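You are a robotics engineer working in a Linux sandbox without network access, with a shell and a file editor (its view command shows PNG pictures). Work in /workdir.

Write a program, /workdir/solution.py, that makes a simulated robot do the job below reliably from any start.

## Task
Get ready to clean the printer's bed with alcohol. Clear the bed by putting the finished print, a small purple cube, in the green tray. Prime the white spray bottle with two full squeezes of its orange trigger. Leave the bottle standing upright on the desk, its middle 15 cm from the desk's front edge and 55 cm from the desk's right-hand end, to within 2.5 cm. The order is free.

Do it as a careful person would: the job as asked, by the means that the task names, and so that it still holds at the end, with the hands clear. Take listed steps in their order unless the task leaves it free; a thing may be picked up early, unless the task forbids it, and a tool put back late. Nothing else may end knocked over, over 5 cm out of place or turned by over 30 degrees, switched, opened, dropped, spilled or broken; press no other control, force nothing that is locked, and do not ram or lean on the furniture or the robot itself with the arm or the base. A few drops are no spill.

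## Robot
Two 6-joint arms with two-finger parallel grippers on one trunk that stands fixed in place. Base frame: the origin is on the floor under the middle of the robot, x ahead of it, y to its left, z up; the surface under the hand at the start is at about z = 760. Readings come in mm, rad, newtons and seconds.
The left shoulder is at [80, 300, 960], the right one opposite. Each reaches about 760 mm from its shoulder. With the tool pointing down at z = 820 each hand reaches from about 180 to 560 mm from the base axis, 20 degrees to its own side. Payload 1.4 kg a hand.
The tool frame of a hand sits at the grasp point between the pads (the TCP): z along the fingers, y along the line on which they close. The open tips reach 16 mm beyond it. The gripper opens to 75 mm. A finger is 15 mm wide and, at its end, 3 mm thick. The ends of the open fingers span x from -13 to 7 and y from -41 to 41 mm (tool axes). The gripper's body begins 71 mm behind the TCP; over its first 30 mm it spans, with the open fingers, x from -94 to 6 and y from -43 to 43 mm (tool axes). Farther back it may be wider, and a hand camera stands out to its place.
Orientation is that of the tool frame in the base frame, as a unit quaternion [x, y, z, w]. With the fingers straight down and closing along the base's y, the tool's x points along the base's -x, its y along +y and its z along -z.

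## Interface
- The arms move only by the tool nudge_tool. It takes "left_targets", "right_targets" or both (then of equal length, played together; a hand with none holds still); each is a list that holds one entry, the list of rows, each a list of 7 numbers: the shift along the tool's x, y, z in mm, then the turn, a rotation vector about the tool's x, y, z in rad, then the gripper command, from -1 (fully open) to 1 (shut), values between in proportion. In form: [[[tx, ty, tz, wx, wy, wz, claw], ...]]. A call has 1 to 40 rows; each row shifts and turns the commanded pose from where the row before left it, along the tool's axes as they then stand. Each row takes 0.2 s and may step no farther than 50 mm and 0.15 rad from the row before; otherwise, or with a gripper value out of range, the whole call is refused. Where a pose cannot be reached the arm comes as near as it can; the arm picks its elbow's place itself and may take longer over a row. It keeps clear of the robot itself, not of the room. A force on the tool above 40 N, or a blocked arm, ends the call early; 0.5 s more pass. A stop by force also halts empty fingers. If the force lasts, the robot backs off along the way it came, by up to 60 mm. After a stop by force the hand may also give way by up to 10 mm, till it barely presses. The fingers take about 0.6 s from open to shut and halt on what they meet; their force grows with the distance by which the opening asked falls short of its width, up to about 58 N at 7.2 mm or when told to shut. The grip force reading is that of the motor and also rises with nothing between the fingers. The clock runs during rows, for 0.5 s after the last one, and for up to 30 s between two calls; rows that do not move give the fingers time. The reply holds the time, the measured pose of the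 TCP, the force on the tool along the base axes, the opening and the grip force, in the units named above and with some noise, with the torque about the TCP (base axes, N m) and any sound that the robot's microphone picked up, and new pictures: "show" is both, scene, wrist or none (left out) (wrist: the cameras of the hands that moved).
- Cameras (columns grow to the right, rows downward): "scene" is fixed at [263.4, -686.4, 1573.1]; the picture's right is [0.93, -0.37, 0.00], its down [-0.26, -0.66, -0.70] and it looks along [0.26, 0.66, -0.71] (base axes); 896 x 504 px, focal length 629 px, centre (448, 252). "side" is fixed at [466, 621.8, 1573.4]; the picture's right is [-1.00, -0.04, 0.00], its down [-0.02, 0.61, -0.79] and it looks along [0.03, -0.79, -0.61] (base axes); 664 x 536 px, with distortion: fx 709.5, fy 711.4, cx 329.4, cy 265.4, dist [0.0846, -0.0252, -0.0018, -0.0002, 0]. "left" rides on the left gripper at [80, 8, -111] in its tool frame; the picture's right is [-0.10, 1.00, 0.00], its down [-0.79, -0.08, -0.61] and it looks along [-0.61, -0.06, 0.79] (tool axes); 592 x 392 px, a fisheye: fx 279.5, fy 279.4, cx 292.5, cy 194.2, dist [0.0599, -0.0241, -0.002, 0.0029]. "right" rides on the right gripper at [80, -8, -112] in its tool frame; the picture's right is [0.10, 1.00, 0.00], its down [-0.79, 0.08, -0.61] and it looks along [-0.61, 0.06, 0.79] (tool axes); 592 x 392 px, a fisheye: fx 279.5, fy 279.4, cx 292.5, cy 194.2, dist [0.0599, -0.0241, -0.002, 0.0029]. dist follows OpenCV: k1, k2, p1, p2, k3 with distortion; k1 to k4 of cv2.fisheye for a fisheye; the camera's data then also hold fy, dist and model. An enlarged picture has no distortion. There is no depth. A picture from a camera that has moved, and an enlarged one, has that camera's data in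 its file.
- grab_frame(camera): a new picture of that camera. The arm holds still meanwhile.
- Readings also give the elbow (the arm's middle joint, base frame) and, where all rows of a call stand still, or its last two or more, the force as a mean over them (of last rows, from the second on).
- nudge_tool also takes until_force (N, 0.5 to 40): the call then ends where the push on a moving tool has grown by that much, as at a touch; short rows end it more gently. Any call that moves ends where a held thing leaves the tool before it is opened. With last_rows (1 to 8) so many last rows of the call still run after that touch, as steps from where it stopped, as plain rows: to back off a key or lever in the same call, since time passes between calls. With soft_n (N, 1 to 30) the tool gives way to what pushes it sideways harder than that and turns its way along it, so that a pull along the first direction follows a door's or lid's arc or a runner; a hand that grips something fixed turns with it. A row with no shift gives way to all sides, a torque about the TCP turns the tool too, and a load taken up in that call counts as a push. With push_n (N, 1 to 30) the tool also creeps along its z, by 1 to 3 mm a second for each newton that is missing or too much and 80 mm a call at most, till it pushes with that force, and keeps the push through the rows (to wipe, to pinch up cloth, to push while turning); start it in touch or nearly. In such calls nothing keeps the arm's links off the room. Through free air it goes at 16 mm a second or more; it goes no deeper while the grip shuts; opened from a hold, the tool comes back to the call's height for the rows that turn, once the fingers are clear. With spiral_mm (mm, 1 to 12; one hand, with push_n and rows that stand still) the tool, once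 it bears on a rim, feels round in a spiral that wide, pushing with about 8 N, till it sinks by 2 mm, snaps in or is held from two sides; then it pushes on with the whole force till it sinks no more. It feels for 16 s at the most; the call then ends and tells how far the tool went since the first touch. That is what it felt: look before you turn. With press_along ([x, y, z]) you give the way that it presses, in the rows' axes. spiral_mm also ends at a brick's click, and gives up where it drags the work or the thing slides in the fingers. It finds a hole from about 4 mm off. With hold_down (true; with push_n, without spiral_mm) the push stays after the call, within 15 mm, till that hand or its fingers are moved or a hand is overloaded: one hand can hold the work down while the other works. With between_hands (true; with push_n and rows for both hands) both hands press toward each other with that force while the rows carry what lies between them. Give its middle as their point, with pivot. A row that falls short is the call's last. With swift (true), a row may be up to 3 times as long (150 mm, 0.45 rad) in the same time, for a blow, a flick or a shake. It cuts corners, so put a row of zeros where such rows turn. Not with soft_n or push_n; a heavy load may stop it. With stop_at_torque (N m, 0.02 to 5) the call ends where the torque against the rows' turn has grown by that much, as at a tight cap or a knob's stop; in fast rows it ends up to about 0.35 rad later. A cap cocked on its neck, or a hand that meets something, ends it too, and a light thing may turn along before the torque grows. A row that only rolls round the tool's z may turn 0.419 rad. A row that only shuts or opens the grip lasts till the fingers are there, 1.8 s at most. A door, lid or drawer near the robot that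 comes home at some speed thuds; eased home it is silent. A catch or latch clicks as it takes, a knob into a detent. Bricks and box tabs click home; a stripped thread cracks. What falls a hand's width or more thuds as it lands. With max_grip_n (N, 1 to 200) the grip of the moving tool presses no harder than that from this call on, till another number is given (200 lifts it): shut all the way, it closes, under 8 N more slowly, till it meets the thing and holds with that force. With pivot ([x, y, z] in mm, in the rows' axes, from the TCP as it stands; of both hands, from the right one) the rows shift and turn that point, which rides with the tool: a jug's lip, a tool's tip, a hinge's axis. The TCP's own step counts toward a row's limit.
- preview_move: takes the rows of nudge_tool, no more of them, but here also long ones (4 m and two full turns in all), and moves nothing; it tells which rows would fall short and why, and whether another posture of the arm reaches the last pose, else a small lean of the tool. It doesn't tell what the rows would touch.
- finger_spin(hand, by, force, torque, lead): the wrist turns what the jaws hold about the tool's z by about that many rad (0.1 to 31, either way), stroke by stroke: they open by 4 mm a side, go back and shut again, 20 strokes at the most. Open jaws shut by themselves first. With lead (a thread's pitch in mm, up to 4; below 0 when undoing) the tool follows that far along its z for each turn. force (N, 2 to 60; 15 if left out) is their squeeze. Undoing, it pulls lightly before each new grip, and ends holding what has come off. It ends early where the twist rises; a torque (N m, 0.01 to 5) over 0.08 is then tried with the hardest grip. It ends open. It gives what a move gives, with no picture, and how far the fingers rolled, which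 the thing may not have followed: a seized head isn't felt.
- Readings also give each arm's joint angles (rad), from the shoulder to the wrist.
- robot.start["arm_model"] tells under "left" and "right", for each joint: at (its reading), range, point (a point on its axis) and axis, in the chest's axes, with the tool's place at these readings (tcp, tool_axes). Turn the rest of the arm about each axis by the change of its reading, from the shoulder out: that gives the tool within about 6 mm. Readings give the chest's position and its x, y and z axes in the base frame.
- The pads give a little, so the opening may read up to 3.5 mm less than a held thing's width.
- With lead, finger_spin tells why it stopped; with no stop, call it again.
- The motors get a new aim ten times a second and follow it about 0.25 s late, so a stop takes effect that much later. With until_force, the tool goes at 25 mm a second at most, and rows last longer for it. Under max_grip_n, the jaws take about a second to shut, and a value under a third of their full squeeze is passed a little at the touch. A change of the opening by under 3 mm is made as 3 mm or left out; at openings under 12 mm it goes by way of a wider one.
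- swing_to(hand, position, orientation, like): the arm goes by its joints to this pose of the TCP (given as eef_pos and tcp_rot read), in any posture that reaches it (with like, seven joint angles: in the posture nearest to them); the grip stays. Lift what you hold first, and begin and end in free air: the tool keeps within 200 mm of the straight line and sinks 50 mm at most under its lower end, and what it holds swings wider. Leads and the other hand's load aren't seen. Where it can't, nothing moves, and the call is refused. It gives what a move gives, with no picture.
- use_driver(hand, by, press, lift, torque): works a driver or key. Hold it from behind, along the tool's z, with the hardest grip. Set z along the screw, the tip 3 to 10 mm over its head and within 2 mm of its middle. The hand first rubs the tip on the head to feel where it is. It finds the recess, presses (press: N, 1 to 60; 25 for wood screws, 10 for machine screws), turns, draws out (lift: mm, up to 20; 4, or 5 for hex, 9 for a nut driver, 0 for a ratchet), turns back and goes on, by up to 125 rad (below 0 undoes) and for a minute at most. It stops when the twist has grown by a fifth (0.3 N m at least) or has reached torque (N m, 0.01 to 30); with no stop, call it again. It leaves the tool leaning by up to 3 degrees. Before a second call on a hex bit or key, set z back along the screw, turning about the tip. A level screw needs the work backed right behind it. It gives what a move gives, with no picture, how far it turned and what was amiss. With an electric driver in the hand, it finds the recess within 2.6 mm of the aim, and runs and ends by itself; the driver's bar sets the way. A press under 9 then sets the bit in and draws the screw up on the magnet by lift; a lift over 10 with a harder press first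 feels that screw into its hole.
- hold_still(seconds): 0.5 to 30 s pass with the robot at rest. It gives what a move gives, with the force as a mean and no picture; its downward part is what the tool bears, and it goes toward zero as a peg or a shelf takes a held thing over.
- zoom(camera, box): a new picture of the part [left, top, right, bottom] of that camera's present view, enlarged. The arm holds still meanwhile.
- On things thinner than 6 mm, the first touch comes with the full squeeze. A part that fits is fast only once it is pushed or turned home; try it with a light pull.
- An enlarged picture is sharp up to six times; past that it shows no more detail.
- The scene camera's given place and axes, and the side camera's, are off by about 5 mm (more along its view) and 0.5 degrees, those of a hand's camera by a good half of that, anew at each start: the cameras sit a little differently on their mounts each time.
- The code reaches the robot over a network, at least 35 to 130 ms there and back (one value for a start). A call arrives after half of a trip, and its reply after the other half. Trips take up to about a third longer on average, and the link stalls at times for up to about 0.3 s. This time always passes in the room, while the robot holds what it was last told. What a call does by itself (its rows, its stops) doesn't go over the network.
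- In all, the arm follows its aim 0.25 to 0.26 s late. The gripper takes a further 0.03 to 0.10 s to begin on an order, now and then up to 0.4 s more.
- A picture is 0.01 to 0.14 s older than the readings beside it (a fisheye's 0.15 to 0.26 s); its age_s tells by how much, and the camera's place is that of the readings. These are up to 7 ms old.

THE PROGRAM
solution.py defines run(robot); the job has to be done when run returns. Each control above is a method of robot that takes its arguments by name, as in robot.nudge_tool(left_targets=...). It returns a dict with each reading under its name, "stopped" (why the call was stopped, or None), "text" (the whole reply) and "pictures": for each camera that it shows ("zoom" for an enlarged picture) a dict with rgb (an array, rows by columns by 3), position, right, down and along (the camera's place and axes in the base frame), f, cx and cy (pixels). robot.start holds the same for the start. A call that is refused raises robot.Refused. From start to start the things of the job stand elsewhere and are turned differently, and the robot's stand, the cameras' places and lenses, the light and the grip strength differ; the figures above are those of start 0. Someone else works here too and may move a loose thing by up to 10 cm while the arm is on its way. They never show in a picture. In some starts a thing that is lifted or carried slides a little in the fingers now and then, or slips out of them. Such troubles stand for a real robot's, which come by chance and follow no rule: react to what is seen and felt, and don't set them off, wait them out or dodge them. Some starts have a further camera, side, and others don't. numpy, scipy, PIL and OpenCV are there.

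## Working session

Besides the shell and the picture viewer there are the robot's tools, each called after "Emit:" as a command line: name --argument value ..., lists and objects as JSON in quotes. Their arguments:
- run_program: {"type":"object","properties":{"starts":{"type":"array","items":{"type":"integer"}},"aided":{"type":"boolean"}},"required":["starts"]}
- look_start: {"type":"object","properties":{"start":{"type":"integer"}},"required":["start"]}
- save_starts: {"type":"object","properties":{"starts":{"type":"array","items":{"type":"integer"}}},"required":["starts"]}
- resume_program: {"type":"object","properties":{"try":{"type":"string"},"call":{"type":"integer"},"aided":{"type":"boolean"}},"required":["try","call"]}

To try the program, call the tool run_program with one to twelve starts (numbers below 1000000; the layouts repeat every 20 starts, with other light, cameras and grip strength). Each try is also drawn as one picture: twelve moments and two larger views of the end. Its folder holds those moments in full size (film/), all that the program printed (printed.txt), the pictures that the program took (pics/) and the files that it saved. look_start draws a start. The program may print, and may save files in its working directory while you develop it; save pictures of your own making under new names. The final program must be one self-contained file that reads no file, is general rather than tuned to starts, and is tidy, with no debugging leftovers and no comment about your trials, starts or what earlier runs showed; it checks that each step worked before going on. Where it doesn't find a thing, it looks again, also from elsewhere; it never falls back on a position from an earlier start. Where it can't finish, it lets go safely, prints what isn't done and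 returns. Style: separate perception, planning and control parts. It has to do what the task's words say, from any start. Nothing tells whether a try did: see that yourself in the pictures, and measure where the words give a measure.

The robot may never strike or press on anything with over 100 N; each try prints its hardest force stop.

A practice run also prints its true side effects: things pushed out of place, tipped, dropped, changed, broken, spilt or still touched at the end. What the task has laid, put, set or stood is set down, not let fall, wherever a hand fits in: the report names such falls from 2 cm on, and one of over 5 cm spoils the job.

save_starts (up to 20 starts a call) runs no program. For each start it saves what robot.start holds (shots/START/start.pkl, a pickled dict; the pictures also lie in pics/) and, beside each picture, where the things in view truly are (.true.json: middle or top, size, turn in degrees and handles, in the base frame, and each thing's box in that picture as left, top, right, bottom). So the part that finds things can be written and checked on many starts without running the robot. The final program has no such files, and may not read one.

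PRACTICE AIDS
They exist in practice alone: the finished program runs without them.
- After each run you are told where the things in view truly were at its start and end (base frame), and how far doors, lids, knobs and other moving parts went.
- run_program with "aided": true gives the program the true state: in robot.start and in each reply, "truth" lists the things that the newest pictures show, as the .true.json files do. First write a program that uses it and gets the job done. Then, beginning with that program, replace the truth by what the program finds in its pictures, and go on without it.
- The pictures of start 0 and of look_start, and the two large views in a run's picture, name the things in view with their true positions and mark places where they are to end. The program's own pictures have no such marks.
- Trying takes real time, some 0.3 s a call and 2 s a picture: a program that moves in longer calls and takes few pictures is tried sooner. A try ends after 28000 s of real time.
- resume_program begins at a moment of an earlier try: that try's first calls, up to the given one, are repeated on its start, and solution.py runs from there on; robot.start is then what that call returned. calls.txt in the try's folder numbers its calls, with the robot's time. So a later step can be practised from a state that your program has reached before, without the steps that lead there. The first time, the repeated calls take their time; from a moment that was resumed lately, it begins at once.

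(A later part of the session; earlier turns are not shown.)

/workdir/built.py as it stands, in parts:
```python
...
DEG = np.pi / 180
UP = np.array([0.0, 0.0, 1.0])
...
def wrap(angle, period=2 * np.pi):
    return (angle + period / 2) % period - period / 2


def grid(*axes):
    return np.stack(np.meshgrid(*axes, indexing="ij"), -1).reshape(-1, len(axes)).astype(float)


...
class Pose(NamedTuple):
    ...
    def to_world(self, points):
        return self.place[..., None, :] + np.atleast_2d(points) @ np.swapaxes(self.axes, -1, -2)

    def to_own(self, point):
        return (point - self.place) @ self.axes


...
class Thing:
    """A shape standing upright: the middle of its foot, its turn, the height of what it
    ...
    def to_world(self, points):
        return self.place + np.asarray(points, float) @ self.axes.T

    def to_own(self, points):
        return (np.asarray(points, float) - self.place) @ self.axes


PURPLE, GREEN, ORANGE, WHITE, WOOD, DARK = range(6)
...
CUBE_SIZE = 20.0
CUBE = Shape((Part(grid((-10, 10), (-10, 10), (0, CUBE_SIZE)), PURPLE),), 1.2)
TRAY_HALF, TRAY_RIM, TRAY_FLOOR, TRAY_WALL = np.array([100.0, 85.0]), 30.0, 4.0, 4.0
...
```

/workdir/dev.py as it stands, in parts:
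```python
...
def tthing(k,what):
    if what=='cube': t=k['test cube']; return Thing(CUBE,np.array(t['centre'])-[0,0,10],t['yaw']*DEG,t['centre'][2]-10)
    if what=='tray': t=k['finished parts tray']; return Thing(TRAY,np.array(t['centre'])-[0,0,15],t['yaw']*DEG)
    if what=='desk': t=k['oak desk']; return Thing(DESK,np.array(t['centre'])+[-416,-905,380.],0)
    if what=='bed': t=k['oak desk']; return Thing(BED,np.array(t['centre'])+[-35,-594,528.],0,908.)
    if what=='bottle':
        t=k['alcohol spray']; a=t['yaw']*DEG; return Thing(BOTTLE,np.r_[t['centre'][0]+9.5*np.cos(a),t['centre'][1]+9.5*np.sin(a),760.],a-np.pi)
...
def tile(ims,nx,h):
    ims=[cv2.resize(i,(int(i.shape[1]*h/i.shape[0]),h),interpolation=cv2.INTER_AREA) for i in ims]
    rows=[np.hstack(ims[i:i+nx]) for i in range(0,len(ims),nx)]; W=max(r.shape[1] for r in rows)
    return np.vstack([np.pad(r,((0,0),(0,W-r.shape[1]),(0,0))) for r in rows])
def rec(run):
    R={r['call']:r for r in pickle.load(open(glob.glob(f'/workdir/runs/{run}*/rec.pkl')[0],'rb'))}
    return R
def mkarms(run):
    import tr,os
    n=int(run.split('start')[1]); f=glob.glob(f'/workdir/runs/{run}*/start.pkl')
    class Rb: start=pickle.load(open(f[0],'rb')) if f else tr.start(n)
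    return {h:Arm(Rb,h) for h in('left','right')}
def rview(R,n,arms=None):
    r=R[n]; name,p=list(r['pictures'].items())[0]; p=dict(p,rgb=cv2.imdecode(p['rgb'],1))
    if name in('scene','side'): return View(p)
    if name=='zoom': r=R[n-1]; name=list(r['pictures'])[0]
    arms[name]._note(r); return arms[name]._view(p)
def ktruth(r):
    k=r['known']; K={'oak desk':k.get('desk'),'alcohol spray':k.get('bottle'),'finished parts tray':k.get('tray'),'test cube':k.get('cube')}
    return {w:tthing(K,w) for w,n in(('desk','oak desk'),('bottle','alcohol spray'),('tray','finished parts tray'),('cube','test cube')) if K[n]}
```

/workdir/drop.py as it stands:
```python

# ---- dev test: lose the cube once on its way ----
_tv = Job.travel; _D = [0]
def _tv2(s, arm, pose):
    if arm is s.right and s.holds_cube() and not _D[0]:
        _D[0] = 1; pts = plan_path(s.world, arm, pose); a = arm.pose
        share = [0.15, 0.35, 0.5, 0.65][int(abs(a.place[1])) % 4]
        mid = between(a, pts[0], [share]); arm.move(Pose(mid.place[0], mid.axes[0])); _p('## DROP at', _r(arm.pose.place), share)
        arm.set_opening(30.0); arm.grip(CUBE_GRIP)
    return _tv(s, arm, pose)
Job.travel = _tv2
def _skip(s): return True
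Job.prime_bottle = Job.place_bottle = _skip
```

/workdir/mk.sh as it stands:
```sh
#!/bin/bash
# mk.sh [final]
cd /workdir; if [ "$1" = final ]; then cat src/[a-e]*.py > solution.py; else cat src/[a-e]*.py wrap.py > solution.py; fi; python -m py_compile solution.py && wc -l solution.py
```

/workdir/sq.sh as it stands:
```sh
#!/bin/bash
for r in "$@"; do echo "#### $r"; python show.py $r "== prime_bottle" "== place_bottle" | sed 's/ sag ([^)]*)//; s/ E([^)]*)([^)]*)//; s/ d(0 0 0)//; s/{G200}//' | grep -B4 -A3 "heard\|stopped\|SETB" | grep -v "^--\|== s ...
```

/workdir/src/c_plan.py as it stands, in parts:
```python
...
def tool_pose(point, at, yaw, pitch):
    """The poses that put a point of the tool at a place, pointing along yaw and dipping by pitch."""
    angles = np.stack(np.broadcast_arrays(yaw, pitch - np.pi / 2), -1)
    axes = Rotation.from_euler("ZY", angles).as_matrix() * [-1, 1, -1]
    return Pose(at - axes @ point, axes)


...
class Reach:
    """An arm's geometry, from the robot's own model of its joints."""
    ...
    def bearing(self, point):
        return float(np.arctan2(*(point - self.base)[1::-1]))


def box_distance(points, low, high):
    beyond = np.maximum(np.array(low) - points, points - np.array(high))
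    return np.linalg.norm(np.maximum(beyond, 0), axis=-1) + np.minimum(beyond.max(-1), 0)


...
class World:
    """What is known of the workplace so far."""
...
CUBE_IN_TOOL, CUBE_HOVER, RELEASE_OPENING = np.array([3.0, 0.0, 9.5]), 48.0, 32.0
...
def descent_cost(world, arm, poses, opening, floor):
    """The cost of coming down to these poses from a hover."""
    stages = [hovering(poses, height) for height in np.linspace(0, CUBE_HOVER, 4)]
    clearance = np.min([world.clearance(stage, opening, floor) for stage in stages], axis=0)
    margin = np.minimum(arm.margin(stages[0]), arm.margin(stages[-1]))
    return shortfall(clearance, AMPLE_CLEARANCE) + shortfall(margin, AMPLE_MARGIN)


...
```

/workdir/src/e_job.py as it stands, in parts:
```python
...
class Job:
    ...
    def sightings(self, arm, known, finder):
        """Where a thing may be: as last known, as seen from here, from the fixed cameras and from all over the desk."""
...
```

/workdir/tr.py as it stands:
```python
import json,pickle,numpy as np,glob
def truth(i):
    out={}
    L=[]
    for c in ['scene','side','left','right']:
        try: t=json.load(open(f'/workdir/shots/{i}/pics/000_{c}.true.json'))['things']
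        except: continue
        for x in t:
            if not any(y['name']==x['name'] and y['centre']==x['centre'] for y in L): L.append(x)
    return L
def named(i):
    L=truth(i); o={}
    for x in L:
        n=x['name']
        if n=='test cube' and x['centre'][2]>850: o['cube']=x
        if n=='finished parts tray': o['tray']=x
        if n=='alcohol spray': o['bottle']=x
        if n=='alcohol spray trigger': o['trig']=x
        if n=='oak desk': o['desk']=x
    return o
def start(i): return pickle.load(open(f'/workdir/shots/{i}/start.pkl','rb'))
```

Emit:
run_program --starts '[20,21,22,23,24,25]' --aided true

```text
start 20: the program ran to its end; ended at 124 s after 77 calls; force stops 0; side effects: cube purple was dropped, not set down; test cube was let fall 18 cm into its place; picture: runs/023_start20/film.png
truly, at the start (base frame, mm): test cube middle [661.0, -180.0, 918.0], turned 6.0 degrees; finished parts tray middle [531.0, -306.0, 775.0], turned -169.0 degrees; alcohol spray trigger middle [682.0, 42.0, 940.0], turned to -0.0 degrees (shut 0.0, open 20.0); alcohol spray middle [682.0, 73.0, 872.0], turned 90.0 degrees; oak desk middle [796.0, 395.0, 380.0], turned -90.0 degrees; printed gear middle [484.0, -363.0, 767.0], turned -129.0 degrees; printed bracket middle [514.0, -261.0, 782.0], turned -157.0 degrees; test cube middle [562.0, -296.0, 774.0], turned -152.0 degrees; printed gear middle [569.0, -356.0, 767.0], turned -149.0 degrees; printed bracket middle [579.0, -245.0, 782.0], turned -169.0 degrees; test cube middle [598.0, -296.0, 774.0], turned -169.0 degrees; printed gear middle [612.0, -344.0, 767.0], turned -169.0 degrees; front right levelling wheel middle [680.0, -285.0, 875.0], turned to -0.0 degrees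 (shut -1080.0, open 1080.0); printed bracket middle [695.0, 290.0, 778.0], turned -66.0 degrees; front left levelling wheel middle [680.0, -113.0, 875.0], turned to -0.0 degrees (shut -1080.0, open 1080.0); test cube middle [710.0, 408.0, 770.0], turned -39.0 degrees
truly, at the end (base frame, mm): test cube middle [597.0, -190.0, 770.0], turned 10.0 degrees; finished parts tray middle [531.0, -306.0, 775.0], turned -169.0 degrees; alcohol spray trigger middle [682.0, 42.0, 940.0], turned to -0.0 degrees (shut 0.0, open 20.0); alcohol spray middle [682.0, 73.0, 872.0], turned 90.0 degrees; oak desk middle [796.0, 395.0, 380.0], turned -90.0 degrees; printed bracket middle [514.0, -261.0, 782.0], turned -157.0 degrees; printed gear middle [484.0, -363.0, 767.0], turned -129.0 degrees; test cube middle [562.0, -296.0, 774.0], turned -152.0 degrees; printed bracket middle [579.0, -245.0, 782.0], turned -169.0 degrees; test cube middle [598.0, -296.0, 774.0], turned -169.0 degrees; front left levelling wheel middle [680.0, -113.0, 875.0], turned to 0.0 degrees (shut -1080.0, open 1080.0); printed gear middle [569.0, -356.0, 767.0], turned -149.0 degrees; front right levelling wheel middle [680.0, -285.0, 875.0], turned to 0.0 degrees (shut -1080.0, open 1080.0); printed gear middle [612.0, -344.0, 767.0], turned -169.0 degrees; build sheet middle [762.0, -199.0, 907.0], turned -90.0 degrees; print bed middle [765.0, -199.0, 896.0], slid to 110.0 (shut -50.0, open 110.0)
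truly, parts that move: alcohol spray trigger turns from 0 (shut) to 20 (open) degrees: -0 at the start, -0 to -0 on the way, -0 at the end; front right levelling wheel turns from -1080 (shut) to 1080 (open) degrees: -0 at the start, -0 to -0 on the way, 0 at the end; front left levelling wheel turns from -1080 (shut) to 1080 (open) degrees: -0 at the start, -0 to -0 on the way, 0 at the end; print bed slides from -50 (shut) to 110 (open) mm: 110 at the start, 110 to 110 on the way, 110 at the end; menu knob turns from 0 (shut) to 280 (open) degrees: 0 at the start, 0 to 0 on the way, 0 at the end; rear left levelling wheel turns from -1080 (shut) to 1080 (open) degrees: -0 at the start, -0 to -0 on the way, 0 at the end
Setback: the cube has slipped from the fingers.
Setback: no grasp reaches the cube.
Setback: no grasp reaches the cube.
Setback: no grasp reaches the cube.
Setback: no grasp reaches the cube.
Setback: no grasp reaches the cube.
Setback: no grasp reaches the cube.
Setback: no grasp reaches the cube.
Not done: the cube is not in the tray.

start 21: the program ran to its end; ended at 81 s after 47 calls; force stops 0; side effects: cube purple was dropped, not set down; test cube was let fall 18 cm into its place; picture: runs/023_start21/film.png
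truly, at the start (base frame, mm): test cube middle [691.0, -209.0, 918.0], turned -84.0 degrees; finished parts tray middle [616.0, -211.0, 775.0], turned -53.0 degrees; alcohol spray trigger middle [669.0, 2.0, 940.0], turned to -0.0 degrees (shut 0.0, open 20.0); alcohol spray middle [669.0, 33.0, 872.0], turned 90.0 degrees; oak desk middle [796.0, 345.0, 380.0], turned -90.0 degrees; printed bracket middle [540.0, -196.0, 782.0], turned -53.0 degrees; printed bracket middle [583.0, -246.0, 782.0], turned -41.0 degrees; test cube middle [594.0, -188.0, 774.0], turned -36.0 degrees; test cube middle [577.0, -155.0, 774.0], turned -53.0 degrees; front right levelling wheel middle [680.0, -335.0, 875.0], turned to -0.0 degrees (shut -1080.0, open 1080.0); printed gear middle [613.0, -121.0, 767.0], turned -53.0 degrees; printed gear middle [644.0, -155.0, 767.0], turned -33.0 degrees; front left levelling wheel middle [680.0, -163.0, 875.0], turned to -0.0 degrees (shut -1080.0, open 1080.0); printed bracket middle [695.0, 240.0, 778.0], turned -66.0 degrees; printed gear middle [688.0, -228.0, 767.0], turned -13.0 degrees; test cube middle [710.0, 358.0, 770.0], turned -39.0 degrees
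truly, at the end (base frame, mm): test cube middle [604.0, -285.0, 774.0], turned -89.0 degrees; finished parts tray middle [616.0, -211.0, 775.0], turned -53.0 degrees; alcohol spray trigger middle [669.0, 2.0, 940.0], turned to -0.0 degrees (shut 0.0, open 20.0); alcohol spray middle [669.0, 33.0, 872.0], turned 90.0 degrees; oak desk middle [796.0, 345.0, 380.0], turned -90.0 degrees; printed bracket middle [540.0, -196.0, 782.0], turned -53.0 degrees; printed bracket middle [583.0, -245.0, 782.0], turned -39.0 degrees; test cube middle [577.0, -155.0, 774.0], turned -53.0 degrees; test cube middle [593.0, -188.0, 774.0], turned -36.0 degrees; front left levelling wheel middle [680.0, -163.0, 875.0], turned to 0.0 degrees (shut -1080.0, open 1080.0); front right levelling wheel middle [680.0, -335.0, 875.0], turned to 0.0 degrees (shut -1080.0, open 1080.0); printed gear middle [613.0, -121.0, 767.0], turned -53.0 degrees; printed gear middle [644.0, -155.0, 767.0], turned -33.0 degrees; printed gear middle [688.0, -228.0, 767.0], turned -13.0 degrees; build sheet middle [762.0, -249.0, 907.0], turned -90.0 degrees; print bed middle [765.0, -249.0, 896.0], slid to 110.0 (shut -50.0, open 110.0)
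truly, parts that move: alcohol spray trigger turns from 0 (shut) to 20 (open) degrees: -0 at the start, -0 to -0 on the way, -0 at the end; front right levelling wheel turns from -1080 (shut) to 1080 (open) degrees: -0 at the start, -0 to -0 on the way, 0 at the end; front left levelling wheel turns from -1080 (shut) to 1080 (open) degrees: -0 at the start, -0 to -0 on the way, 0 at the end; print bed slides from -50 (shut) to 110 (open) mm: 110 at the start, 110 to 110 on the way, 110 at the end; printer start button slides from 0 (shut) to 2 (open) mm: -0 at the start, -0 to -0 on the way, -0 at the end; menu knob turns from 0 (shut) to 280 (open) degrees: 0 at the start, 0 to 0 on the way, 0 at the end; rear left levelling wheel turns from -1080 (shut) to 1080 (open) degrees: -0 at the start, -0 to -0 on the way, 0 at the end
Setback: the cube has moved as the hand came near.
Setback: the cube has slipped from the fingers.
The job is done.

start 22: the program ran to its end; ended at 81 s after 48 calls; force stops 0; side effects: cube purple was dropped, not set down; test cube was let fall 18 cm into its place; picture: runs/023_start22/film.png
truly, at the start (base frame, mm): test cube middle [665.0, -107.0, 918.0], turned 127.0 degrees; finished parts tray middle [543.0, -275.0, 775.0], turned 83.0 degrees; alcohol spray trigger middle [599.0, 227.0, 940.0], turned to -0.0 degrees (shut 0.0, open 20.0); alcohol spray middle [599.0, 258.0, 872.0], turned 90.0 degrees; oak desk middle [796.0, 395.0, 380.0], turned -90.0 degrees; printed gear middle [484.0, -296.0, 767.0], turned 103.0 degrees; printed gear middle [483.0, -341.0, 767.0], turned 83.0 degrees; test cube middle [532.0, -342.0, 774.0], turned 83.0 degrees; printed gear middle [503.0, -213.0,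 767.0], turned 123.0 degrees; test cube middle [543.0, -307.0, 774.0], turned 100.0 degrees; printed bracket middle [587.0, -339.0, 782.0], turned 83.0 degrees; printed bracket middle [591.0, -273.0, 782.0], turned 95.0 degrees; front right levelling wheel middle [680.0, -285.0, 875.0], turned to -0.0 degrees (shut -1080.0, open 1080.0); printed bracket middle [695.0, 290.0, 778.0], turned -66.0 degrees; front left levelling wheel middle [680.0, -113.0, 875.0], turned to -0.0 degrees (shut -1080.0, open 1080.0); test cube middle [710.0, 408.0, 770.0], turned -39.0 degrees
truly, at the end (base frame, mm): test cube middle [569.0, -245.0, 774.0], turned 120.0 degrees; finished parts tray middle [543.0, -275.0, 775.0], turned 83.0 degrees; alcohol spray trigger middle [599.0, 227.0, 940.0], turned to -0.0 degrees (shut 0.0, open 20.0); alcohol spray middle [599.0, 258.0, 872.0], turned 90.0 degrees; oak desk middle [796.0, 395.0, 380.0], turned -90.0 degrees; printed gear middle [503.0, -213.0, 767.0], turned 123.0 degrees; printed gear middle [484.0, -296.0, 767.0], turned 103.0 degrees; printed gear middle [483.0, -341.0, 767.0], turned 83.0 degrees; test cube middle [543.0, -307.0, 774.0], turned 100.0 degrees; test cube middle [532.0, -342.0, 774.0], turned 83.0 degrees; printed bracket middle [591.0, -273.0, 782.0], turned 96.0 degrees; front left levelling wheel middle [680.0, -113.0, 875.0], turned to -0.0 degrees (shut -1080.0, open 1080.0); front right levelling wheel middle [680.0, -285.0, 875.0], turned to -0.0 degrees (shut -1080.0, open 1080.0); printed bracket middle [587.0, -339.0, 782.0], turned 83.0 degrees; build sheet middle [762.0, -199.0, 907.0], turned -90.0 degrees; print bed middle [765.0, -199.0, 896.0], slid to 110.0 (shut -50.0, open 110.0)
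truly, parts that move: alcohol spray trigger turns from 0 (shut) to 20 (open) degrees: -0 at the start, -0 to -0 on the way, -0 at the end; front right levelling wheel turns from -1080 (shut) to 1080 (open) degrees: -0 at the start, -0 to -0 on the way, -0 at the end; front left levelling wheel turns from -1080 (shut) to 1080 (open) degrees: -0 at the start, -0 to -0 on the way, -0 at the end; print bed slides from -50 (shut) to 110 (open) mm: 110 at the start, 110 to 110 on the way, 110 at the end; printer start button slides from 0 (shut) to 2 (open) mm: -0 at the start, -0 to -0 on the way, -0 at the end; menu knob turns from 0 (shut) to 280 (open) degrees: 0 at the start, 0 to 0 on the way, 0 at the end; left hot end fan turns from 0 (shut) to 360 (open) degrees: 0 at the start, 0 to 0 on the way, 0 at the end; rear left levelling wheel turns from -1080 (shut) to 1080 (open) degrees: -0 at the start, -0 to -0 on the way, -0 at the end
Setback: the cube has moved as the hand came near.
Setback: the cube has slipped from the fingers.
The job is done.

start 23: the program ran to its end; ended at 139 s after 80 calls; force stops 0; side effects: cube purple was dropped, not set down; test cube was let fall 17 cm into its place; picture: runs/023_start23/film.png
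truly, at the start (base frame, mm): test cube middle [702.0, -68.0, 918.0], turned -91.0 degrees; finished parts tray middle [529.0, -220.0, 775.0], turned 31.0 degrees; alcohol spray trigger middle [436.0, 181.0, 940.0], turned to -0.0 degrees (shut 0.0, open 20.0); alcohol spray middle [436.0, 212.0, 872.0], turned 90.0 degrees; oak desk middle [796.0, 445.0, 380.0], turned -90.0 degrees; test cube middle [469.0, -252.0, 774.0], turned 31.0 degrees; printed bracket middle [506.0, -294.0, 782.0], turned 31.0 degrees; printed gear middle [440.0, -213.0, 767.0], turned 31.0 degrees; test cube middle [504.0, -240.0, 774.0], turned 48.0 degrees; printed gear middle [476.0, -186.0, 767.0], turned 51.0 degrees; printed bracket middle [560.0, -256.0, 782.0], turned 43.0 degrees; printed gear middle [554.0, -150.0, 767.0], turned 71.0 degrees; front right levelling wheel middle [680.0, -235.0, 875.0], turned to -0.0 degrees (shut -1080.0, open 1080.0); front left levelling wheel middle [680.0, -63.0, 875.0], turned to -0.0 degrees (shut -1080.0, open 1080.0); build sheet middle [761.0, -149.0, 907.0], turned -90.0 degrees; print bed middle [765.0, -149.0, 896.0], slid to 110.0 (shut -50.0, open 110.0)
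truly, at the end (base frame, mm): test cube middle [602.0, -108.0, 770.0], turned 59.0 degrees; finished parts tray middle [529.0, -220.0, 775.0], turned 31.0 degrees; alcohol spray trigger middle [436.0, 181.0, 940.0], turned to -0.0 degrees (shut 0.0, open 20.0); alcohol spray middle [436.0, 212.0, 872.0], turned 90.0 degrees; oak desk middle [796.0, 445.0, 380.0], turned -90.0 degrees; printed gear middle [440.0, -213.0, 767.0], turned 31.0 degrees; printed gear middle [476.0, -186.0, 767.0], turned 51.0 degrees; test cube middle [469.0, -252.0, 774.0], turned 31.0 degrees; test cube middle [504.0, -240.0, 774.0], turned 48.0 degrees; printed gear middle [554.0, -150.0, 767.0], turned 71.0 degrees; printed bracket middle [506.0, -294.0, 782.0], turned 31.0 degrees; printed bracket middle [560.0, -256.0, 782.0], turned 43.0 degrees; front left levelling wheel middle [680.0, -63.0, 875.0], turned to 0.0 degrees (shut -1080.0, open 1080.0); front right levelling wheel middle [680.0, -235.0, 875.0], turned to 0.0 degrees (shut -1080.0, open 1080.0); build sheet middle [761.0, -149.0, 907.0], turned -90.0 degrees; print bed middle [765.0, -149.0, 896.0], slid to 110.0 (shut -50.0, open 110.0)
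truly, parts that move: alcohol spray trigger turns from 0 (shut) to 20 (open) degrees: -0 at the start, -0 to -0 on the way, -0 at the end; front right levelling wheel turns from -1080 (shut) to 1080 (open) degrees: -0 at the start, -0 to -0 on the way, 0 at the end; front left levelling wheel turns from -1080 (shut) to 1080 (open) degrees: -0 at the start, -0 to -0 on the way, 0 at the end; print bed slides from -50 (shut) to 110 (open) mm: 110 at the start, 110 to 110 on the way, 110 at the end; printer start button slides from 0 (shut) to 2 (open) mm: -0 at the start, -0 to -0 on the way, -0 at the end; menu knob turns from 0 (shut) to 280 (open) degrees: 0 at the start, 0 to 0 on the way, 0 at the end; left hot end fan turns from 0 (shut) to 360 (open) degrees: 0 at the start, 0 to 0 on the way, 0 at the end; rear left levelling wheel turns from -1080 (shut) to 1080 (open) degrees: -0 at the start, -0 to -0 on the way, 0 at the end
Setback: the cube has slipped from the fingers.
Setback: the cube was not found within reach.
Setback: the cube was not found within reach.
Not done: the cube is not in the tray.

start 24: the program ran to its end; ended at 112 s after 63 calls; force stops 0; side effects: none; picture: runs/023_start24/film.png
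truly, at the start (base frame, mm): test cube middle [725.0, -143.0, 918.0], turned -166.0 degrees; finished parts tray middle [542.0, -238.0, 775.0], turned 153.0 degrees; alcohol spray trigger middle [570.0, 175.0, 940.0], turned to -0.0 degrees (shut 0.0, open 20.0); alcohol spray middle [570.0, 206.0, 872.0], turned 90.0 degrees; oak desk middle [846.0, 395.0, 380.0], turned -90.0 degrees; printed gear middle [470.0, -255.0, 767.0], turned -167.0 degrees; printed gear middle [542.0, -301.0, 767.0], turned 173.0 degrees; test cube middle [572.0, -249.0, 774.0], turned 170.0 degrees; printed gear middle [584.0, -317.0, 767.0], turned 153.0 degrees; printed bracket middle [556.0, -192.0, 782.0], turned 165.0 degrees; test cube middle [601.0, -271.0, 774.0], turned 153.0 degrees; printed bracket middle [617.0, -218.0, 782.0], turned 153.0 degrees; front right levelling wheel middle [730.0, -285.0, 875.0], turned to -0.0 degrees (shut -1080.0, open 1080.0); printed bracket middle [745.0, 290.0, 778.0], turned -66.0 degrees; front left levelling wheel middle [730.0, -113.0, 875.0], turned to -0.0 degrees (shut -1080.0, open 1080.0); test cube middle [760.0, 408.0, 770.0], turned -39.0 degrees
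truly, at the end (base frame, mm): test cube middle [493.0, -185.0, 774.0], turned 173.0 degrees; finished parts tray middle [542.0, -238.0, 775.0], turned 153.0 degrees; alcohol spray trigger middle [570.0, 175.0, 940.0], turned to -0.0 degrees (shut 0.0, open 20.0); alcohol spray middle [570.0, 206.0, 872.0], turned 90.0 degrees; oak desk middle [846.0, 395.0, 380.0], turned -90.0 degrees; printed gear middle [470.0, -255.0, 767.0], turned -167.0 degrees; printed bracket middle [556.0, -192.0, 782.0], turned 165.0 degrees; test cube middle [572.0, -249.0, 774.0], turned 170.0 degrees; printed gear middle [542.0, -301.0, 767.0], turned 173.0 degrees; test cube middle [601.0, -271.0, 774.0], turned 153.0 degrees; printed bracket middle [617.0, -218.0, 782.0], turned 153.0 degrees; printed gear middle [584.0, -317.0, 767.0], turned 153.0 degrees; front left levelling wheel middle [730.0, -113.0, 875.0], turned to 0.0 degrees (shut -1080.0, open 1080.0); front right levelling wheel middle [730.0, -285.0, 875.0], turned to 0.0 degrees (shut -1080.0, open 1080.0); build sheet middle [812.0, -199.0, 907.0], turned -90.0 degrees; print bed middle [815.0, -199.0, 896.0], slid to 110.0 (shut -50.0, open 110.0)
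truly, parts that move: alcohol spray trigger turns from 0 (shut) to 20 (open) degrees: -0 at the start, -0 to -0 on the way, -0 at the end; front right levelling wheel turns from -1080 (shut) to 1080 (open) degrees: -0 at the start, -0 to -0 on the way, 0 at the end; front left levelling wheel turns from -1080 (shut) to 1080 (open) degrees: -0 at the start, -0 to -0 on the way, 0 at the end; print bed slides from -50 (shut) to 110 (open) mm: 110 at the start, 110 to 110 on the way, 110 at the end; printer start button slides from 0 (shut) to 2 (open) mm: -0 at the start, -0 to -0 on the way, -0 at the end; menu knob turns from 0 (shut) to 280 (open) degrees: 0 at the start, 0 to 0 on the way, 0 at the end; rear left levelling wheel turns from -1080 (shut) to 1080 (open) degrees: -0 at the start, -0 to -0 on the way, 0 at the end; light bar switch turns from -13 (shut) to 13 (open) degrees: 13 at the start, 13 to 13 on the way, 13 at the end
Setback: the cube has slipped from the fingers.
The job is done.

start 25: the program ran to its end; ended at 74 s after 40 calls; force stops 0; side effects: cube purple was dropped, not set down; test cube was let fall 15 cm into its place; picture: runs/023_start25/film.png
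truly, at the start (base frame, mm): test cube middle [693.0, -172.0, 918.0], turned 63.0 degrees; finished parts tray middle [527.0, -271.0, 775.0], turned 21.0 degrees; alcohol spray trigger middle [467.0, 129.0, 940.0], turned to -0.0 degrees (shut 0.0, open 20.0); alcohol spray middle [467.0, 160.0, 872.0], turned 90.0 degrees; oak desk middle [796.0, 395.0, 380.0], turned -90.0 degrees; test cube middle [462.0, -292.0, 774.0], turned 21.0 degrees; printed gear middle [440.0, -248.0, 767.0], turned 21.0 degrees; printed bracket middle [491.0, -339.0, 782.0], turned 21.0 degrees; test cube middle [498.0, -286.0, 774.0], turned 38.0 degrees; printed gear middle [481.0, -228.0, 767.0], turned 41.0 degrees; printed bracket middle [551.0, -312.0, 782.0], turned 33.0 degrees; printed gear middle [564.0, -207.0, 767.0], turned 61.0 degrees; front right levelling wheel middle [680.0, -285.0, 875.0], turned to -0.0 degrees (shut -1080.0, open 1080.0); printed bracket middle [695.0, 290.0, 778.0], turned -66.0 degrees; front left levelling wheel middle [680.0, -113.0, 875.0], turned to -0.0 degrees (shut -1080.0, open 1080.0); test cube middle [710.0, 408.0, 770.0], turned -39.0 degrees
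truly, at the end (base frame, mm): test cube middle [524.0, -207.0, 774.0], turned -161.0 degrees; finished parts tray middle [527.0, -271.0, 775.0], turned 21.0 degrees; alcohol spray trigger middle [467.0, 129.0, 940.0], turned to -0.0 degrees (shut 0.0, open 20.0); alcohol spray middle [467.0, 160.0, 872.0], turned 90.0 degrees; oak desk middle [796.0, 395.0, 380.0], turned -90.0 degrees; printed gear middle [440.0, -248.0, 767.0], turned 21.0 degrees; printed gear middle [481.0, -228.0, 767.0], turned 41.0 degrees; test cube middle [462.0, -292.0, 774.0], turned 21.0 degrees; test cube middle [498.0, -286.0, 774.0], turned 38.0 degrees; printed bracket middle [491.0, -339.0, 782.0], turned 21.0 degrees; printed gear middle [564.0, -208.0, 767.0], turned 60.0 degrees; printed bracket middle [551.0, -312.0, 782.0], turned 33.0 degrees; front left levelling wheel middle [680.0, -113.0, 875.0], turned to -0.0 degrees (shut -1080.0, open 1080.0); front right levelling wheel middle [680.0, -285.0, 875.0], turned to -0.0 degrees (shut -1080.0, open 1080.0); build sheet middle [762.0, -199.0, 907.0], turned -90.0 degrees; print bed middle [765.0, -199.0, 896.0], slid to 110.0 (shut -50.0, open 110.0)
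truly, parts that move: alcohol spray trigger turns from 0 (shut) to 20 (open) degrees: -0 at the start, -0 to -0 on the way, -0 at the end; front right levelling wheel turns from -1080 (shut) to 1080 (open) degrees: -0 at the start, -0 to -0 on the way, -0 at the end; front left levelling wheel turns from -1080 (shut) to 1080 (open) degrees: -0 at the start, -0 to -0 on the way, -0 at the end; print bed slides from -50 (shut) to 110 (open) mm: 110 at the start, 110 to 110 on the way, 110 at the end; light bar switch turns from -13 (shut) to 13 (open) degrees: 13 at the start, 13 to 13 on the way, 13 at the end; left hot end fan turns from 0 (shut) to 360 (open) degrees: 0 at the start, 0 to 0 on the way, 0 at the end; printer power switch turns from -13 (shut) to 13 (open) degrees: 13 at the start, 13 to 13 on the way, 13 at the end; left print head slides from 0 (shut) to 290 (open) mm: -0 at the start, -0 to -0 on the way, -0 at the end
Setback: the cube has slipped from the fingers.
The job is done.
```

```bash
cd /workdir && for r in 023_start23 023_start20; do echo "#### $r"; sed -n '/## DROP/,$p' runs/$r/dbg.txt | grep -v "miss (\| r n[12] \|find_tray\|zoom tray" | sed 's/ E([^)]*)([^)]*)//' | cut -c1-150 | head -52; done; sed -n '/^def hand_parts/,$p' src/a_head.py
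```

```text
#### 023_start23
## DROP at (626 -112 962) 0.65
      T cube [602.0, -108.0, 770.0] 59.0 tilt 90
  25 47.3 r n3 d(0 0 0) -> (626.1 -111.6 968.2) y15 p39 F(3 2 -0) w0.0 g21.1 {'max_grip_n': 25.0} 
    [25] plan_path (524 -211 895) (524 -211 835) c11 m53 0.5s
  26 51.2 r n14 d(-62 -134 -112) -> (530.9 -210.9 843.5) y54 p60 F(-0 1 2) w0.0 g20.6  
!! SETBACK put_cube the cube has slipped from the fingers
!! SETBACK clear_bed the cube has slipped from the fingers
== clear_bed
== inspect_tray
== sightings
    [28] plan_path (527 -212 897) (422 -239 1010) c13 m24 0.6s
  29 57.6 r n15 d(-56 24 194) -> (424.5 -240.1 1013.9) y9 p79 F(-3 -1 -3) w74.9 g0.0  
    [31] shows_cube_in False 0.1s
== inspect_cube
== sightings
    [32] find_cube None 0.0s
    [33] find_cube cube(605 -99 760) y60 m0.72 err(3 9 -0) y1 0.1s
    [33] plan_path (543 -122 876) c40 m22 0.0s
  34 63.6 r n12 d(131 139 -120) -> (547.5 -121.4 879.4) y19 p64 F(-7 -3 -1) w74.9 g0.1  
    [35] find_cube None 0.0s
    [36] find_cube cube(599 -121 760) y64 m0.97 err(-3 -13 -0) y5 0.1s
    [36] plan_path (537 -142 876) c39 m53 0.0s
    [38] find_cube None 0.0s
    [38] plan_path (409 -195 1063) c44 m26 0.0s
  39 69.8 r n13 d(-121 -51 196) -> (412.2 -193.3 1067.9) y16 p69 F(-2 -0 -3) w74.9 g0.0  
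    [40] find_cube None 0.0s
    [40] plan_path (525 -230 1032) c144 m26 0.0s
  41 72.9 r n8 d(121 -45 -28) -> (528.9 -230.9 1035.4) y8 p59 F(-9 -0 -5) w74.9 g0.1  
    [42] find_cube None 0.2s
    [42] plan_path (502 -86 1032) c143 m20 0.0s
  43 76.4 r n9 d(-52 142 1) -> (504.9 -85.2 1038.8) y25 p59 F(-7 -3 -5) w74.9 g0.0  
    [44] find_cube cube(606 -103 760) y69 m0.65 err(4 5 -0) y10 0.2s
    [44] plan_path (544 -125 876) c40 m21 0.0s
  45 80.0 r n10 d(34 -49 -163) -> (548.3 -123.7 879.6) y20 p64 F(0 0 2) w74.9 g0.1  
    [46] find_cube None 0.0s
    [46] plan_path (313 -158 1063) c39 m32 0.0s
  47 84.9 r n17 d(-222 -45 207) -> (314.5 -157.9 1066.0) y29 p69 F(3 0 1) w74.9 g0.1  
    [48] find_cube None 0.0s
    [48] plan_path (293 -318 1063) c239 m28 0.0s
  49 88.4 r n10 d(-69 -144 -7) -> (295.6 -317.5 1061.9) y-5 p69 F(3 0 3) w74.9 g0.0  
    [50] find_cube None 0.0s
    [50] plan_path (444 -369 1049) c225 m29 0.0s
  51 91.8 r n10 d(156 -64 -4) -> (451.7 -370.2 1050.1) y-11 p64 F(-3 0 -0) w74.9 g0.1  
    [52] find_cube None 0.0s
!! SETBACK inspect_cube the cube was not found within reach
!! SETBACK clear_bed the cube was not found within reach
== clear_bed
== inspect_tray
== sightings
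    [53] plan_path (423 -237 1010) c186 m24 0.0s
  54 96.2 r n9 d(-59 127 -32) -> (423.1 -238.9 1010.9) y9 p79 F(-9 -2 -5) w74.9 g0.2  
    [56] shows_cube_in False 0.0s
#### 023_start20
## DROP at (618 -193 961) 0.15
      T cube [597.0, -190.0, 770.0] 10.0 tilt 90
  25 45.7 r n3 d(0 0 0) -> (616.8 -192.9 960.3) y8 p45 F(-0 1 -1) w0.0 g25.2 {'max_grip_n': 25.0} 
    [25] plan_path (464 -247 897) (450 -302 834) c21 m59 0.6s
  26 50.1 r n16 d(-169 -132 -104) -> (450.2 -302.6 836.2) y15 p53 F(-3 0 1) w0.0 g24.9  
!! SETBACK put_cube the cube has slipped from the fingers
!! SETBACK clear_bed the cube has slipped from the fingers
== clear_bed
== inspect_tray
== sightings
    [27] plan_path (439 -304 863) (427 -305 1010) c20 m24 0.4s
  28 54.9 r n12 d(29 2 171) -> (427.6 -306.7 1008.8) y1 p80 F(-2 -1 -2) w74.9 g0.1  
    [30] shows_cube_in False 0.0s
== inspect_cube
== sightings
    [31] find_cube cube(597 -189 760) y12 m0.90 err(0 1 -0) y2 0.1s
    [31] plan_path (544 -200 881) c41 m25 0.0s
  32 60.2 r n12 d(117 121 -116) -> (544.9 -200.7 882.8) y13 p70 F(-10 -3 -0) w74.9 g0.1  
    [33] find_cube cube(600 -187 760) y7 m1.00 err(3 3 -0) y-3 0.1s
    [34] zoom cube(602 -187 760) y8 m1.00 err(5 3 -0) y-2
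== pick_cube
!! SETBACK pick_cube no grasp reaches the cube
!! SETBACK clear_bed no grasp reaches the cube
== clear_bed
== inspect_tray
== sightings
    [35] plan_path (427 -304 1010) c45 m24 0.0s
  36 65.7 r n12 d(-116 -91 146) -> (428.8 -301.9 1004.3) y1 p81 F(-4 -0 -4) w74.9 g0.1  
    [38] shows_cube_in False 0.1s
== inspect_cube
== sightings
    [38] plan_path (538 -201 876) c48 m24 0.0s
  39 70.2 r n11 d(121 115 -118) -> (536.9 -204.3 876.0) y13 p66 F(-7 -2 -1) w74.9 g0.0  
    [40] find_cube cube(601 -186 760) y10 m1.00 err(4 4 -0) y-0 0.1s
    [41] zoom cube(601 -186 760) y11 m0.96 err(4 4 -0) y1
== pick_cube
!! SETBACK pick_cube no grasp reaches the cube
!! SETBACK clear_bed no grasp reaches the cube
== clear_bed
== inspect_tray
== sightings
    [42] plan_path (426 -306 1010) c51 m24 0.0s
  43 75.3 r n11 d(-101 -88 155) -> (428.8 -303.0 1006.7) y-2 p81 F(1 1 -1) w74.9 g0.0  
    [45] shows_cube_in False 0.0s
== inspect_cube
== sightings
    [45] plan_path (537 -200 876) c49 m25 0.0s
  46 79.7 r n11 d(122 118 -119) -> (537.4 -201.2 878.5) y11 p65 F(-8 -2 -0) w74.9 g0.1  
    [47] find_cube cube(599 -187 760) y12 m1.00 err(2 3 -0) y2 0.2s
    [48] zoom cube(600 -186 760) y11 m1.00 err(3 4 -0) y1
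== pick_cube
!! SETBACK pick_cube no grasp reaches the cube
def hand_parts(opening):
    """The fingers and the gripper's body in the tool's frame."""
    parts = [Part(grid((-97, 6), (-48, 48), (-100, -68))), Part(grid((-73, -15), (-29, 29), (-200, -100)))]
    for side in (-1, 1):
        for sections in (FINGER_SECTIONS[:3], FINGER_SECTIONS[2:]):
            parts.append(Part([(x, side * (opening / 2 + y), z) for z, edge, thick in sections
                               for x in (FINGER_BACK, edge) for y in (0, thick)]))
    return parts


def hand_spheres(opening):
    """Spheres that cover the hand, as middle and radius in the tool's frame: the fingers' and the rest."""
    depths, edges, thicknesses = np.array(FINGER_SECTIONS[::-1], float).T
    fingers = []
    for z in np.arange(14, -60, -9):
        edge, thick = np.interp(z, depths, edges), np.interp(z, depths, thicknesses)
        for x, side in grid(np.linspace(edge + thick / 2, FINGER_BACK - thick / 2, 3), (-1, 1)):
            fingers.append((x, side * (opening + thick) / 2, z, 0.6 * thick))
    body = grid((-80, -45, -11), (-31, 0, 31), [-85], [20])
    wrist = np.vstack([grid([-44], [0], (-125, -165, -205), [32]), [-108, 0, -170, 42]])
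    camera = np.vstack([grid((15, 35, 55), [0], [-116], [12]), grid([84], (-8, 8), [-121], [18])])
    return np.array(fingers), np.vstack([body, wrist, camera])
```

```bash
cd /workdir && cat > t52.py <<'EOF'
from dev import *
run='023_start23'; R=rec(run); A=mkarms(run)
ims=[]
for n in (32,35,40,44):
    v=rview(R,n,A); im=v.rgb[...,::-1].astype(np.uint8)[::-1,::-1]; m=(np.clip(v.maps[PURPLE],0,1.5)*170).astype(np.uint8)[::-1,::-1]
    ims+= [im,cv2.cvtColor(m,cv2.COLOR_GRAY2BGR)]
cv2.imwrite('/tmp/v.png',tile(ims,4,330))
EOF
python t52.py
```

```text
(no output)
```

View /tmp/v.png

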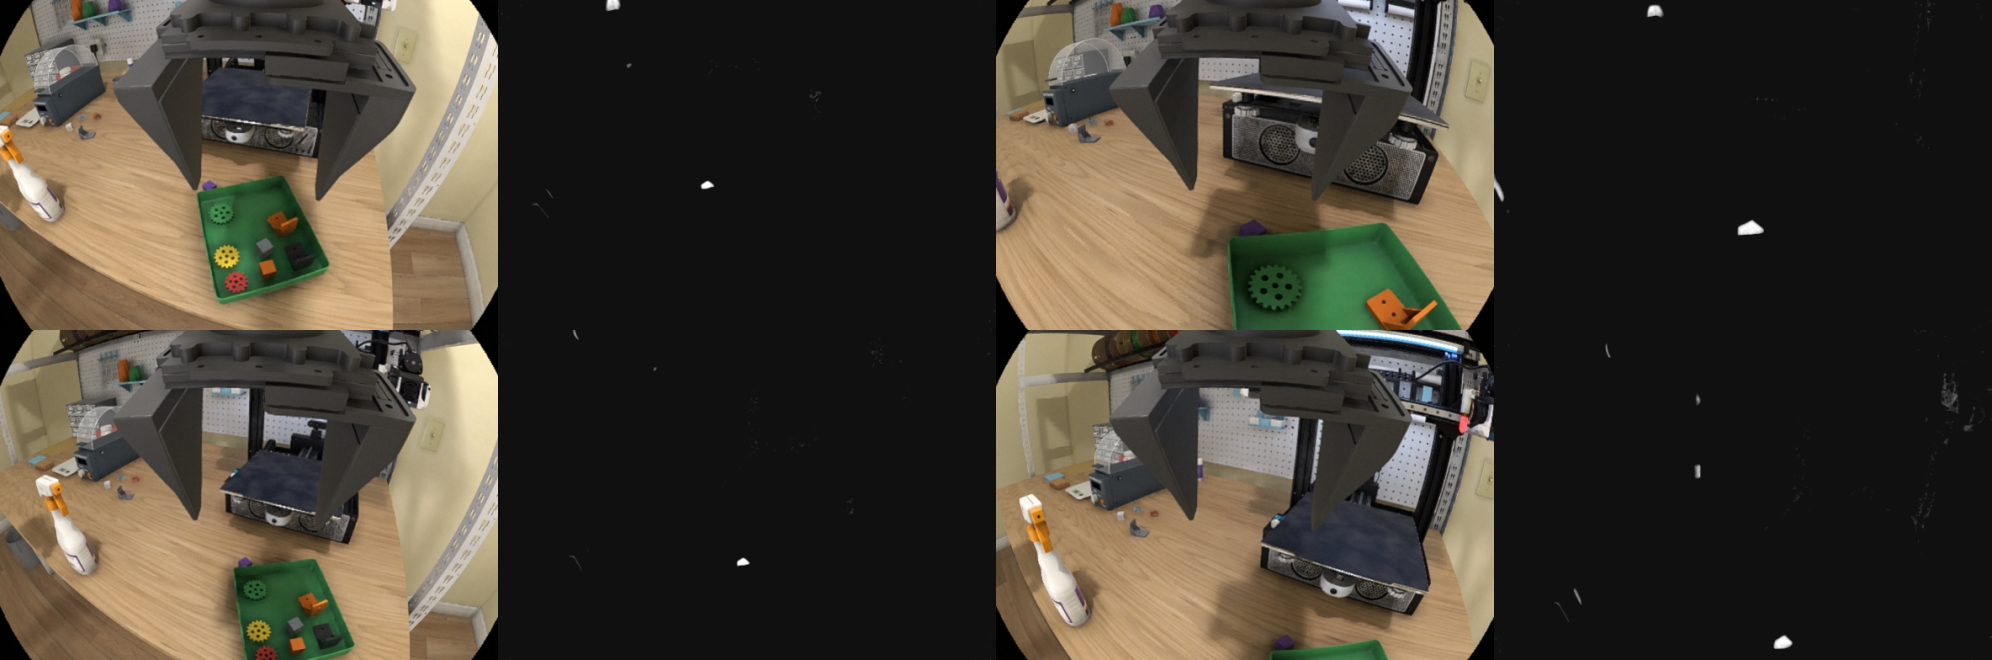

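```bash
cd /workdir && cat > t53.py <<'EOF'
from dev import *
import tr
rng=np.random.default_rng(0)
def cost(world,arm,cube,opening,sw):
    middle=CUBE_SIZE/2*UP
    swerves,pitches=grid(np.arange(-sw,sw+1,4)*DEG,np.arange(10,91,2.5)*DEG).T
    yaws=arm.reach.bearing(cube.place)+swerves
    poses=tool_pose(CUBE_IN_TOOL,cube.to_world(middle),yaws,pitches)
    c=(descent_cost(world,arm,poses,opening,cube.level)+1.5*np.abs(pitches-75*DEG)+(wrap(yaws-cube.yaw,np.pi/2)/(25*DEG))**2+0.3*np.abs(swerves))
    return c.min()
res=[]
for run in ['023_start2%d'%i for i in range(6)]:
    R=rec(run); A=mkarms(run); T=ktruth(R[10]); arm=A['right']
    bed=tthing({'oak desk':R[10]['known']['desk']},'bed')
    w=World(desk=T['desk'],bed=bed,tray=T['tray'],bottle=T['bottle'])
    k=0
    while k<14:
        s=rng.uniform(0.2,1); p=T['cube'].place*(1-s)+T['tray'].place*s+rng.normal(0,35,3); p[2]=760
        if box_distance(w.tray.to_own(p)[:2],-TRAY_HALF,TRAY_HALF)<12 or p[0]>bed.place[0]-60: continue
        k+=1; cube=Thing(CUBE,p,rng.uniform(0,1.57),760.)
        res.append([cost(w,arm,cube,o,sw) for o,sw in((75,60),(75,112),(44,60),(44,112))]+[box_distance(w.tray.to_own(p)[:2],-TRAY_HALF,TRAY_HALF),bed.place[0]-122-p[0]])
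res=np.array(res); print((res[:,:4]<12).mean(0),(res[:,:4]<20).mean(0)); print(np.round(res[::4]))
EOF
python t53.py
```

```text
[0.0952381 0.0952381 0.1547619 0.1547619] [0.11904762 0.13095238 0.22619048 0.22619048]
[[184. 184. 182. 182.  60. -41.]
 [ 10.   1.   3.   1.  30.  87.]
 [117. 117. 114. 114.  47. -29.]
 [  7.   6.   3.   3.  33.  59.]
 [ 75.  75.  98.  98.  21. -34.]
 [113. 113. 158. 158.  24. -56.]
 [ 94.  94. 128. 128.  40. -55.]
 [ 95.  95.  92.  92.  26. -26.]
 [ 29.  29.  23.  23.  14.  22.]
 [ 90.  90.  89.  89.  32. -26.]
 [ 77.  77.  77.  77.  41. -21.]
 [121. 121. 121. 121.  48. -31.]
 [ 29.  29.  29.  29.  13.  26.]
 [ 56.  56.  54.  54.  67. -15.]
 [ 11.  11.   6.   6.  68.  27.]
 [  0.   0.   0.   0.  65. 119.]
 [ 11.  11.  11.  11.  25.  82.]
 [ 66.  66.  66.  66.  34.  -5.]
 [183. 183. 183. 183.  78. -43.]
 [231. 231. 231. 231.  68. -51.]
 [ 35.  35.  33.  33.  37.  -2.]]
```

```bash
cd /workdir && ./mk.sh
cat > summ.py <<'EOF'
import sys,glob,re
for d in sorted(sum((glob.glob(f'/workdir/runs/{a}*') for a in sys.argv[1:]),[]),key=lambda s:(s.split('_')[0],int(s.split('start')[1]))):
    L=open(d+'/dbg.txt').read().split('\n')
    g=[l for l in L if 'GOAL' in l]; sb=[l[11:] for l in L if l.startswith('!!') and l.split()[2] in('clear_bed','prime_bottle','place_bottle','get_bearings','raise_hands','overview')]
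    cm=[tuple(map(int,m)) for l in L for m in re.findall(r'plan_path .* c(-?\d+) m(-?\d+)',l)]
    tilt=max([int(l.split()[-1]) for l in L if ' T bottle' in l] or [0])
    print(d.split('/')[-1],g[-1].split('GOAL miss')[1] if g else None,'| c',min(c for c,m in cm),'m',min(m for c,m in cm),'| tilt',tilt,'| carries',L.count('== carry_bottle'),'sq',L.count('== squeeze'),'|','; '.join(sb))
EOF
python summ.py 022
```

```text
1715 solution.py
022_start7  seen (-0.9 0.8) true (-1.8 -1.5) | c 10 m 18 | tilt 7 | carries 2 sq 2 | 
022_start20  seen (-2.5 3.8) true (-4.5 2.5) | c -20 m -70 | tilt 2 | carries 1 sq 2 | clear_bed the cube has moved as the hand came near; clear_bed the right hand did not get to its place
022_start24  seen (6.9 -3.6) true (0.4 -7.5) | c -31 m 6 | tilt 6 | carries 2 sq 2 | place_bottle the left arm was at the end of its reach
022_start25  seen (1.5 2.1) true (-0.8 -0.5) | c 11 m 1 | tilt 2 | carries 1 sq 2 | clear_bed the cube has moved as the hand came near
022_start33  seen (5.2 2.3) true (4.5 0.4) | c 20 m 18 | tilt 5 | carries 2 sq 2 | clear_bed the cube has moved as the hand came near; place_bottle the bottle has slipped in the fingers
```

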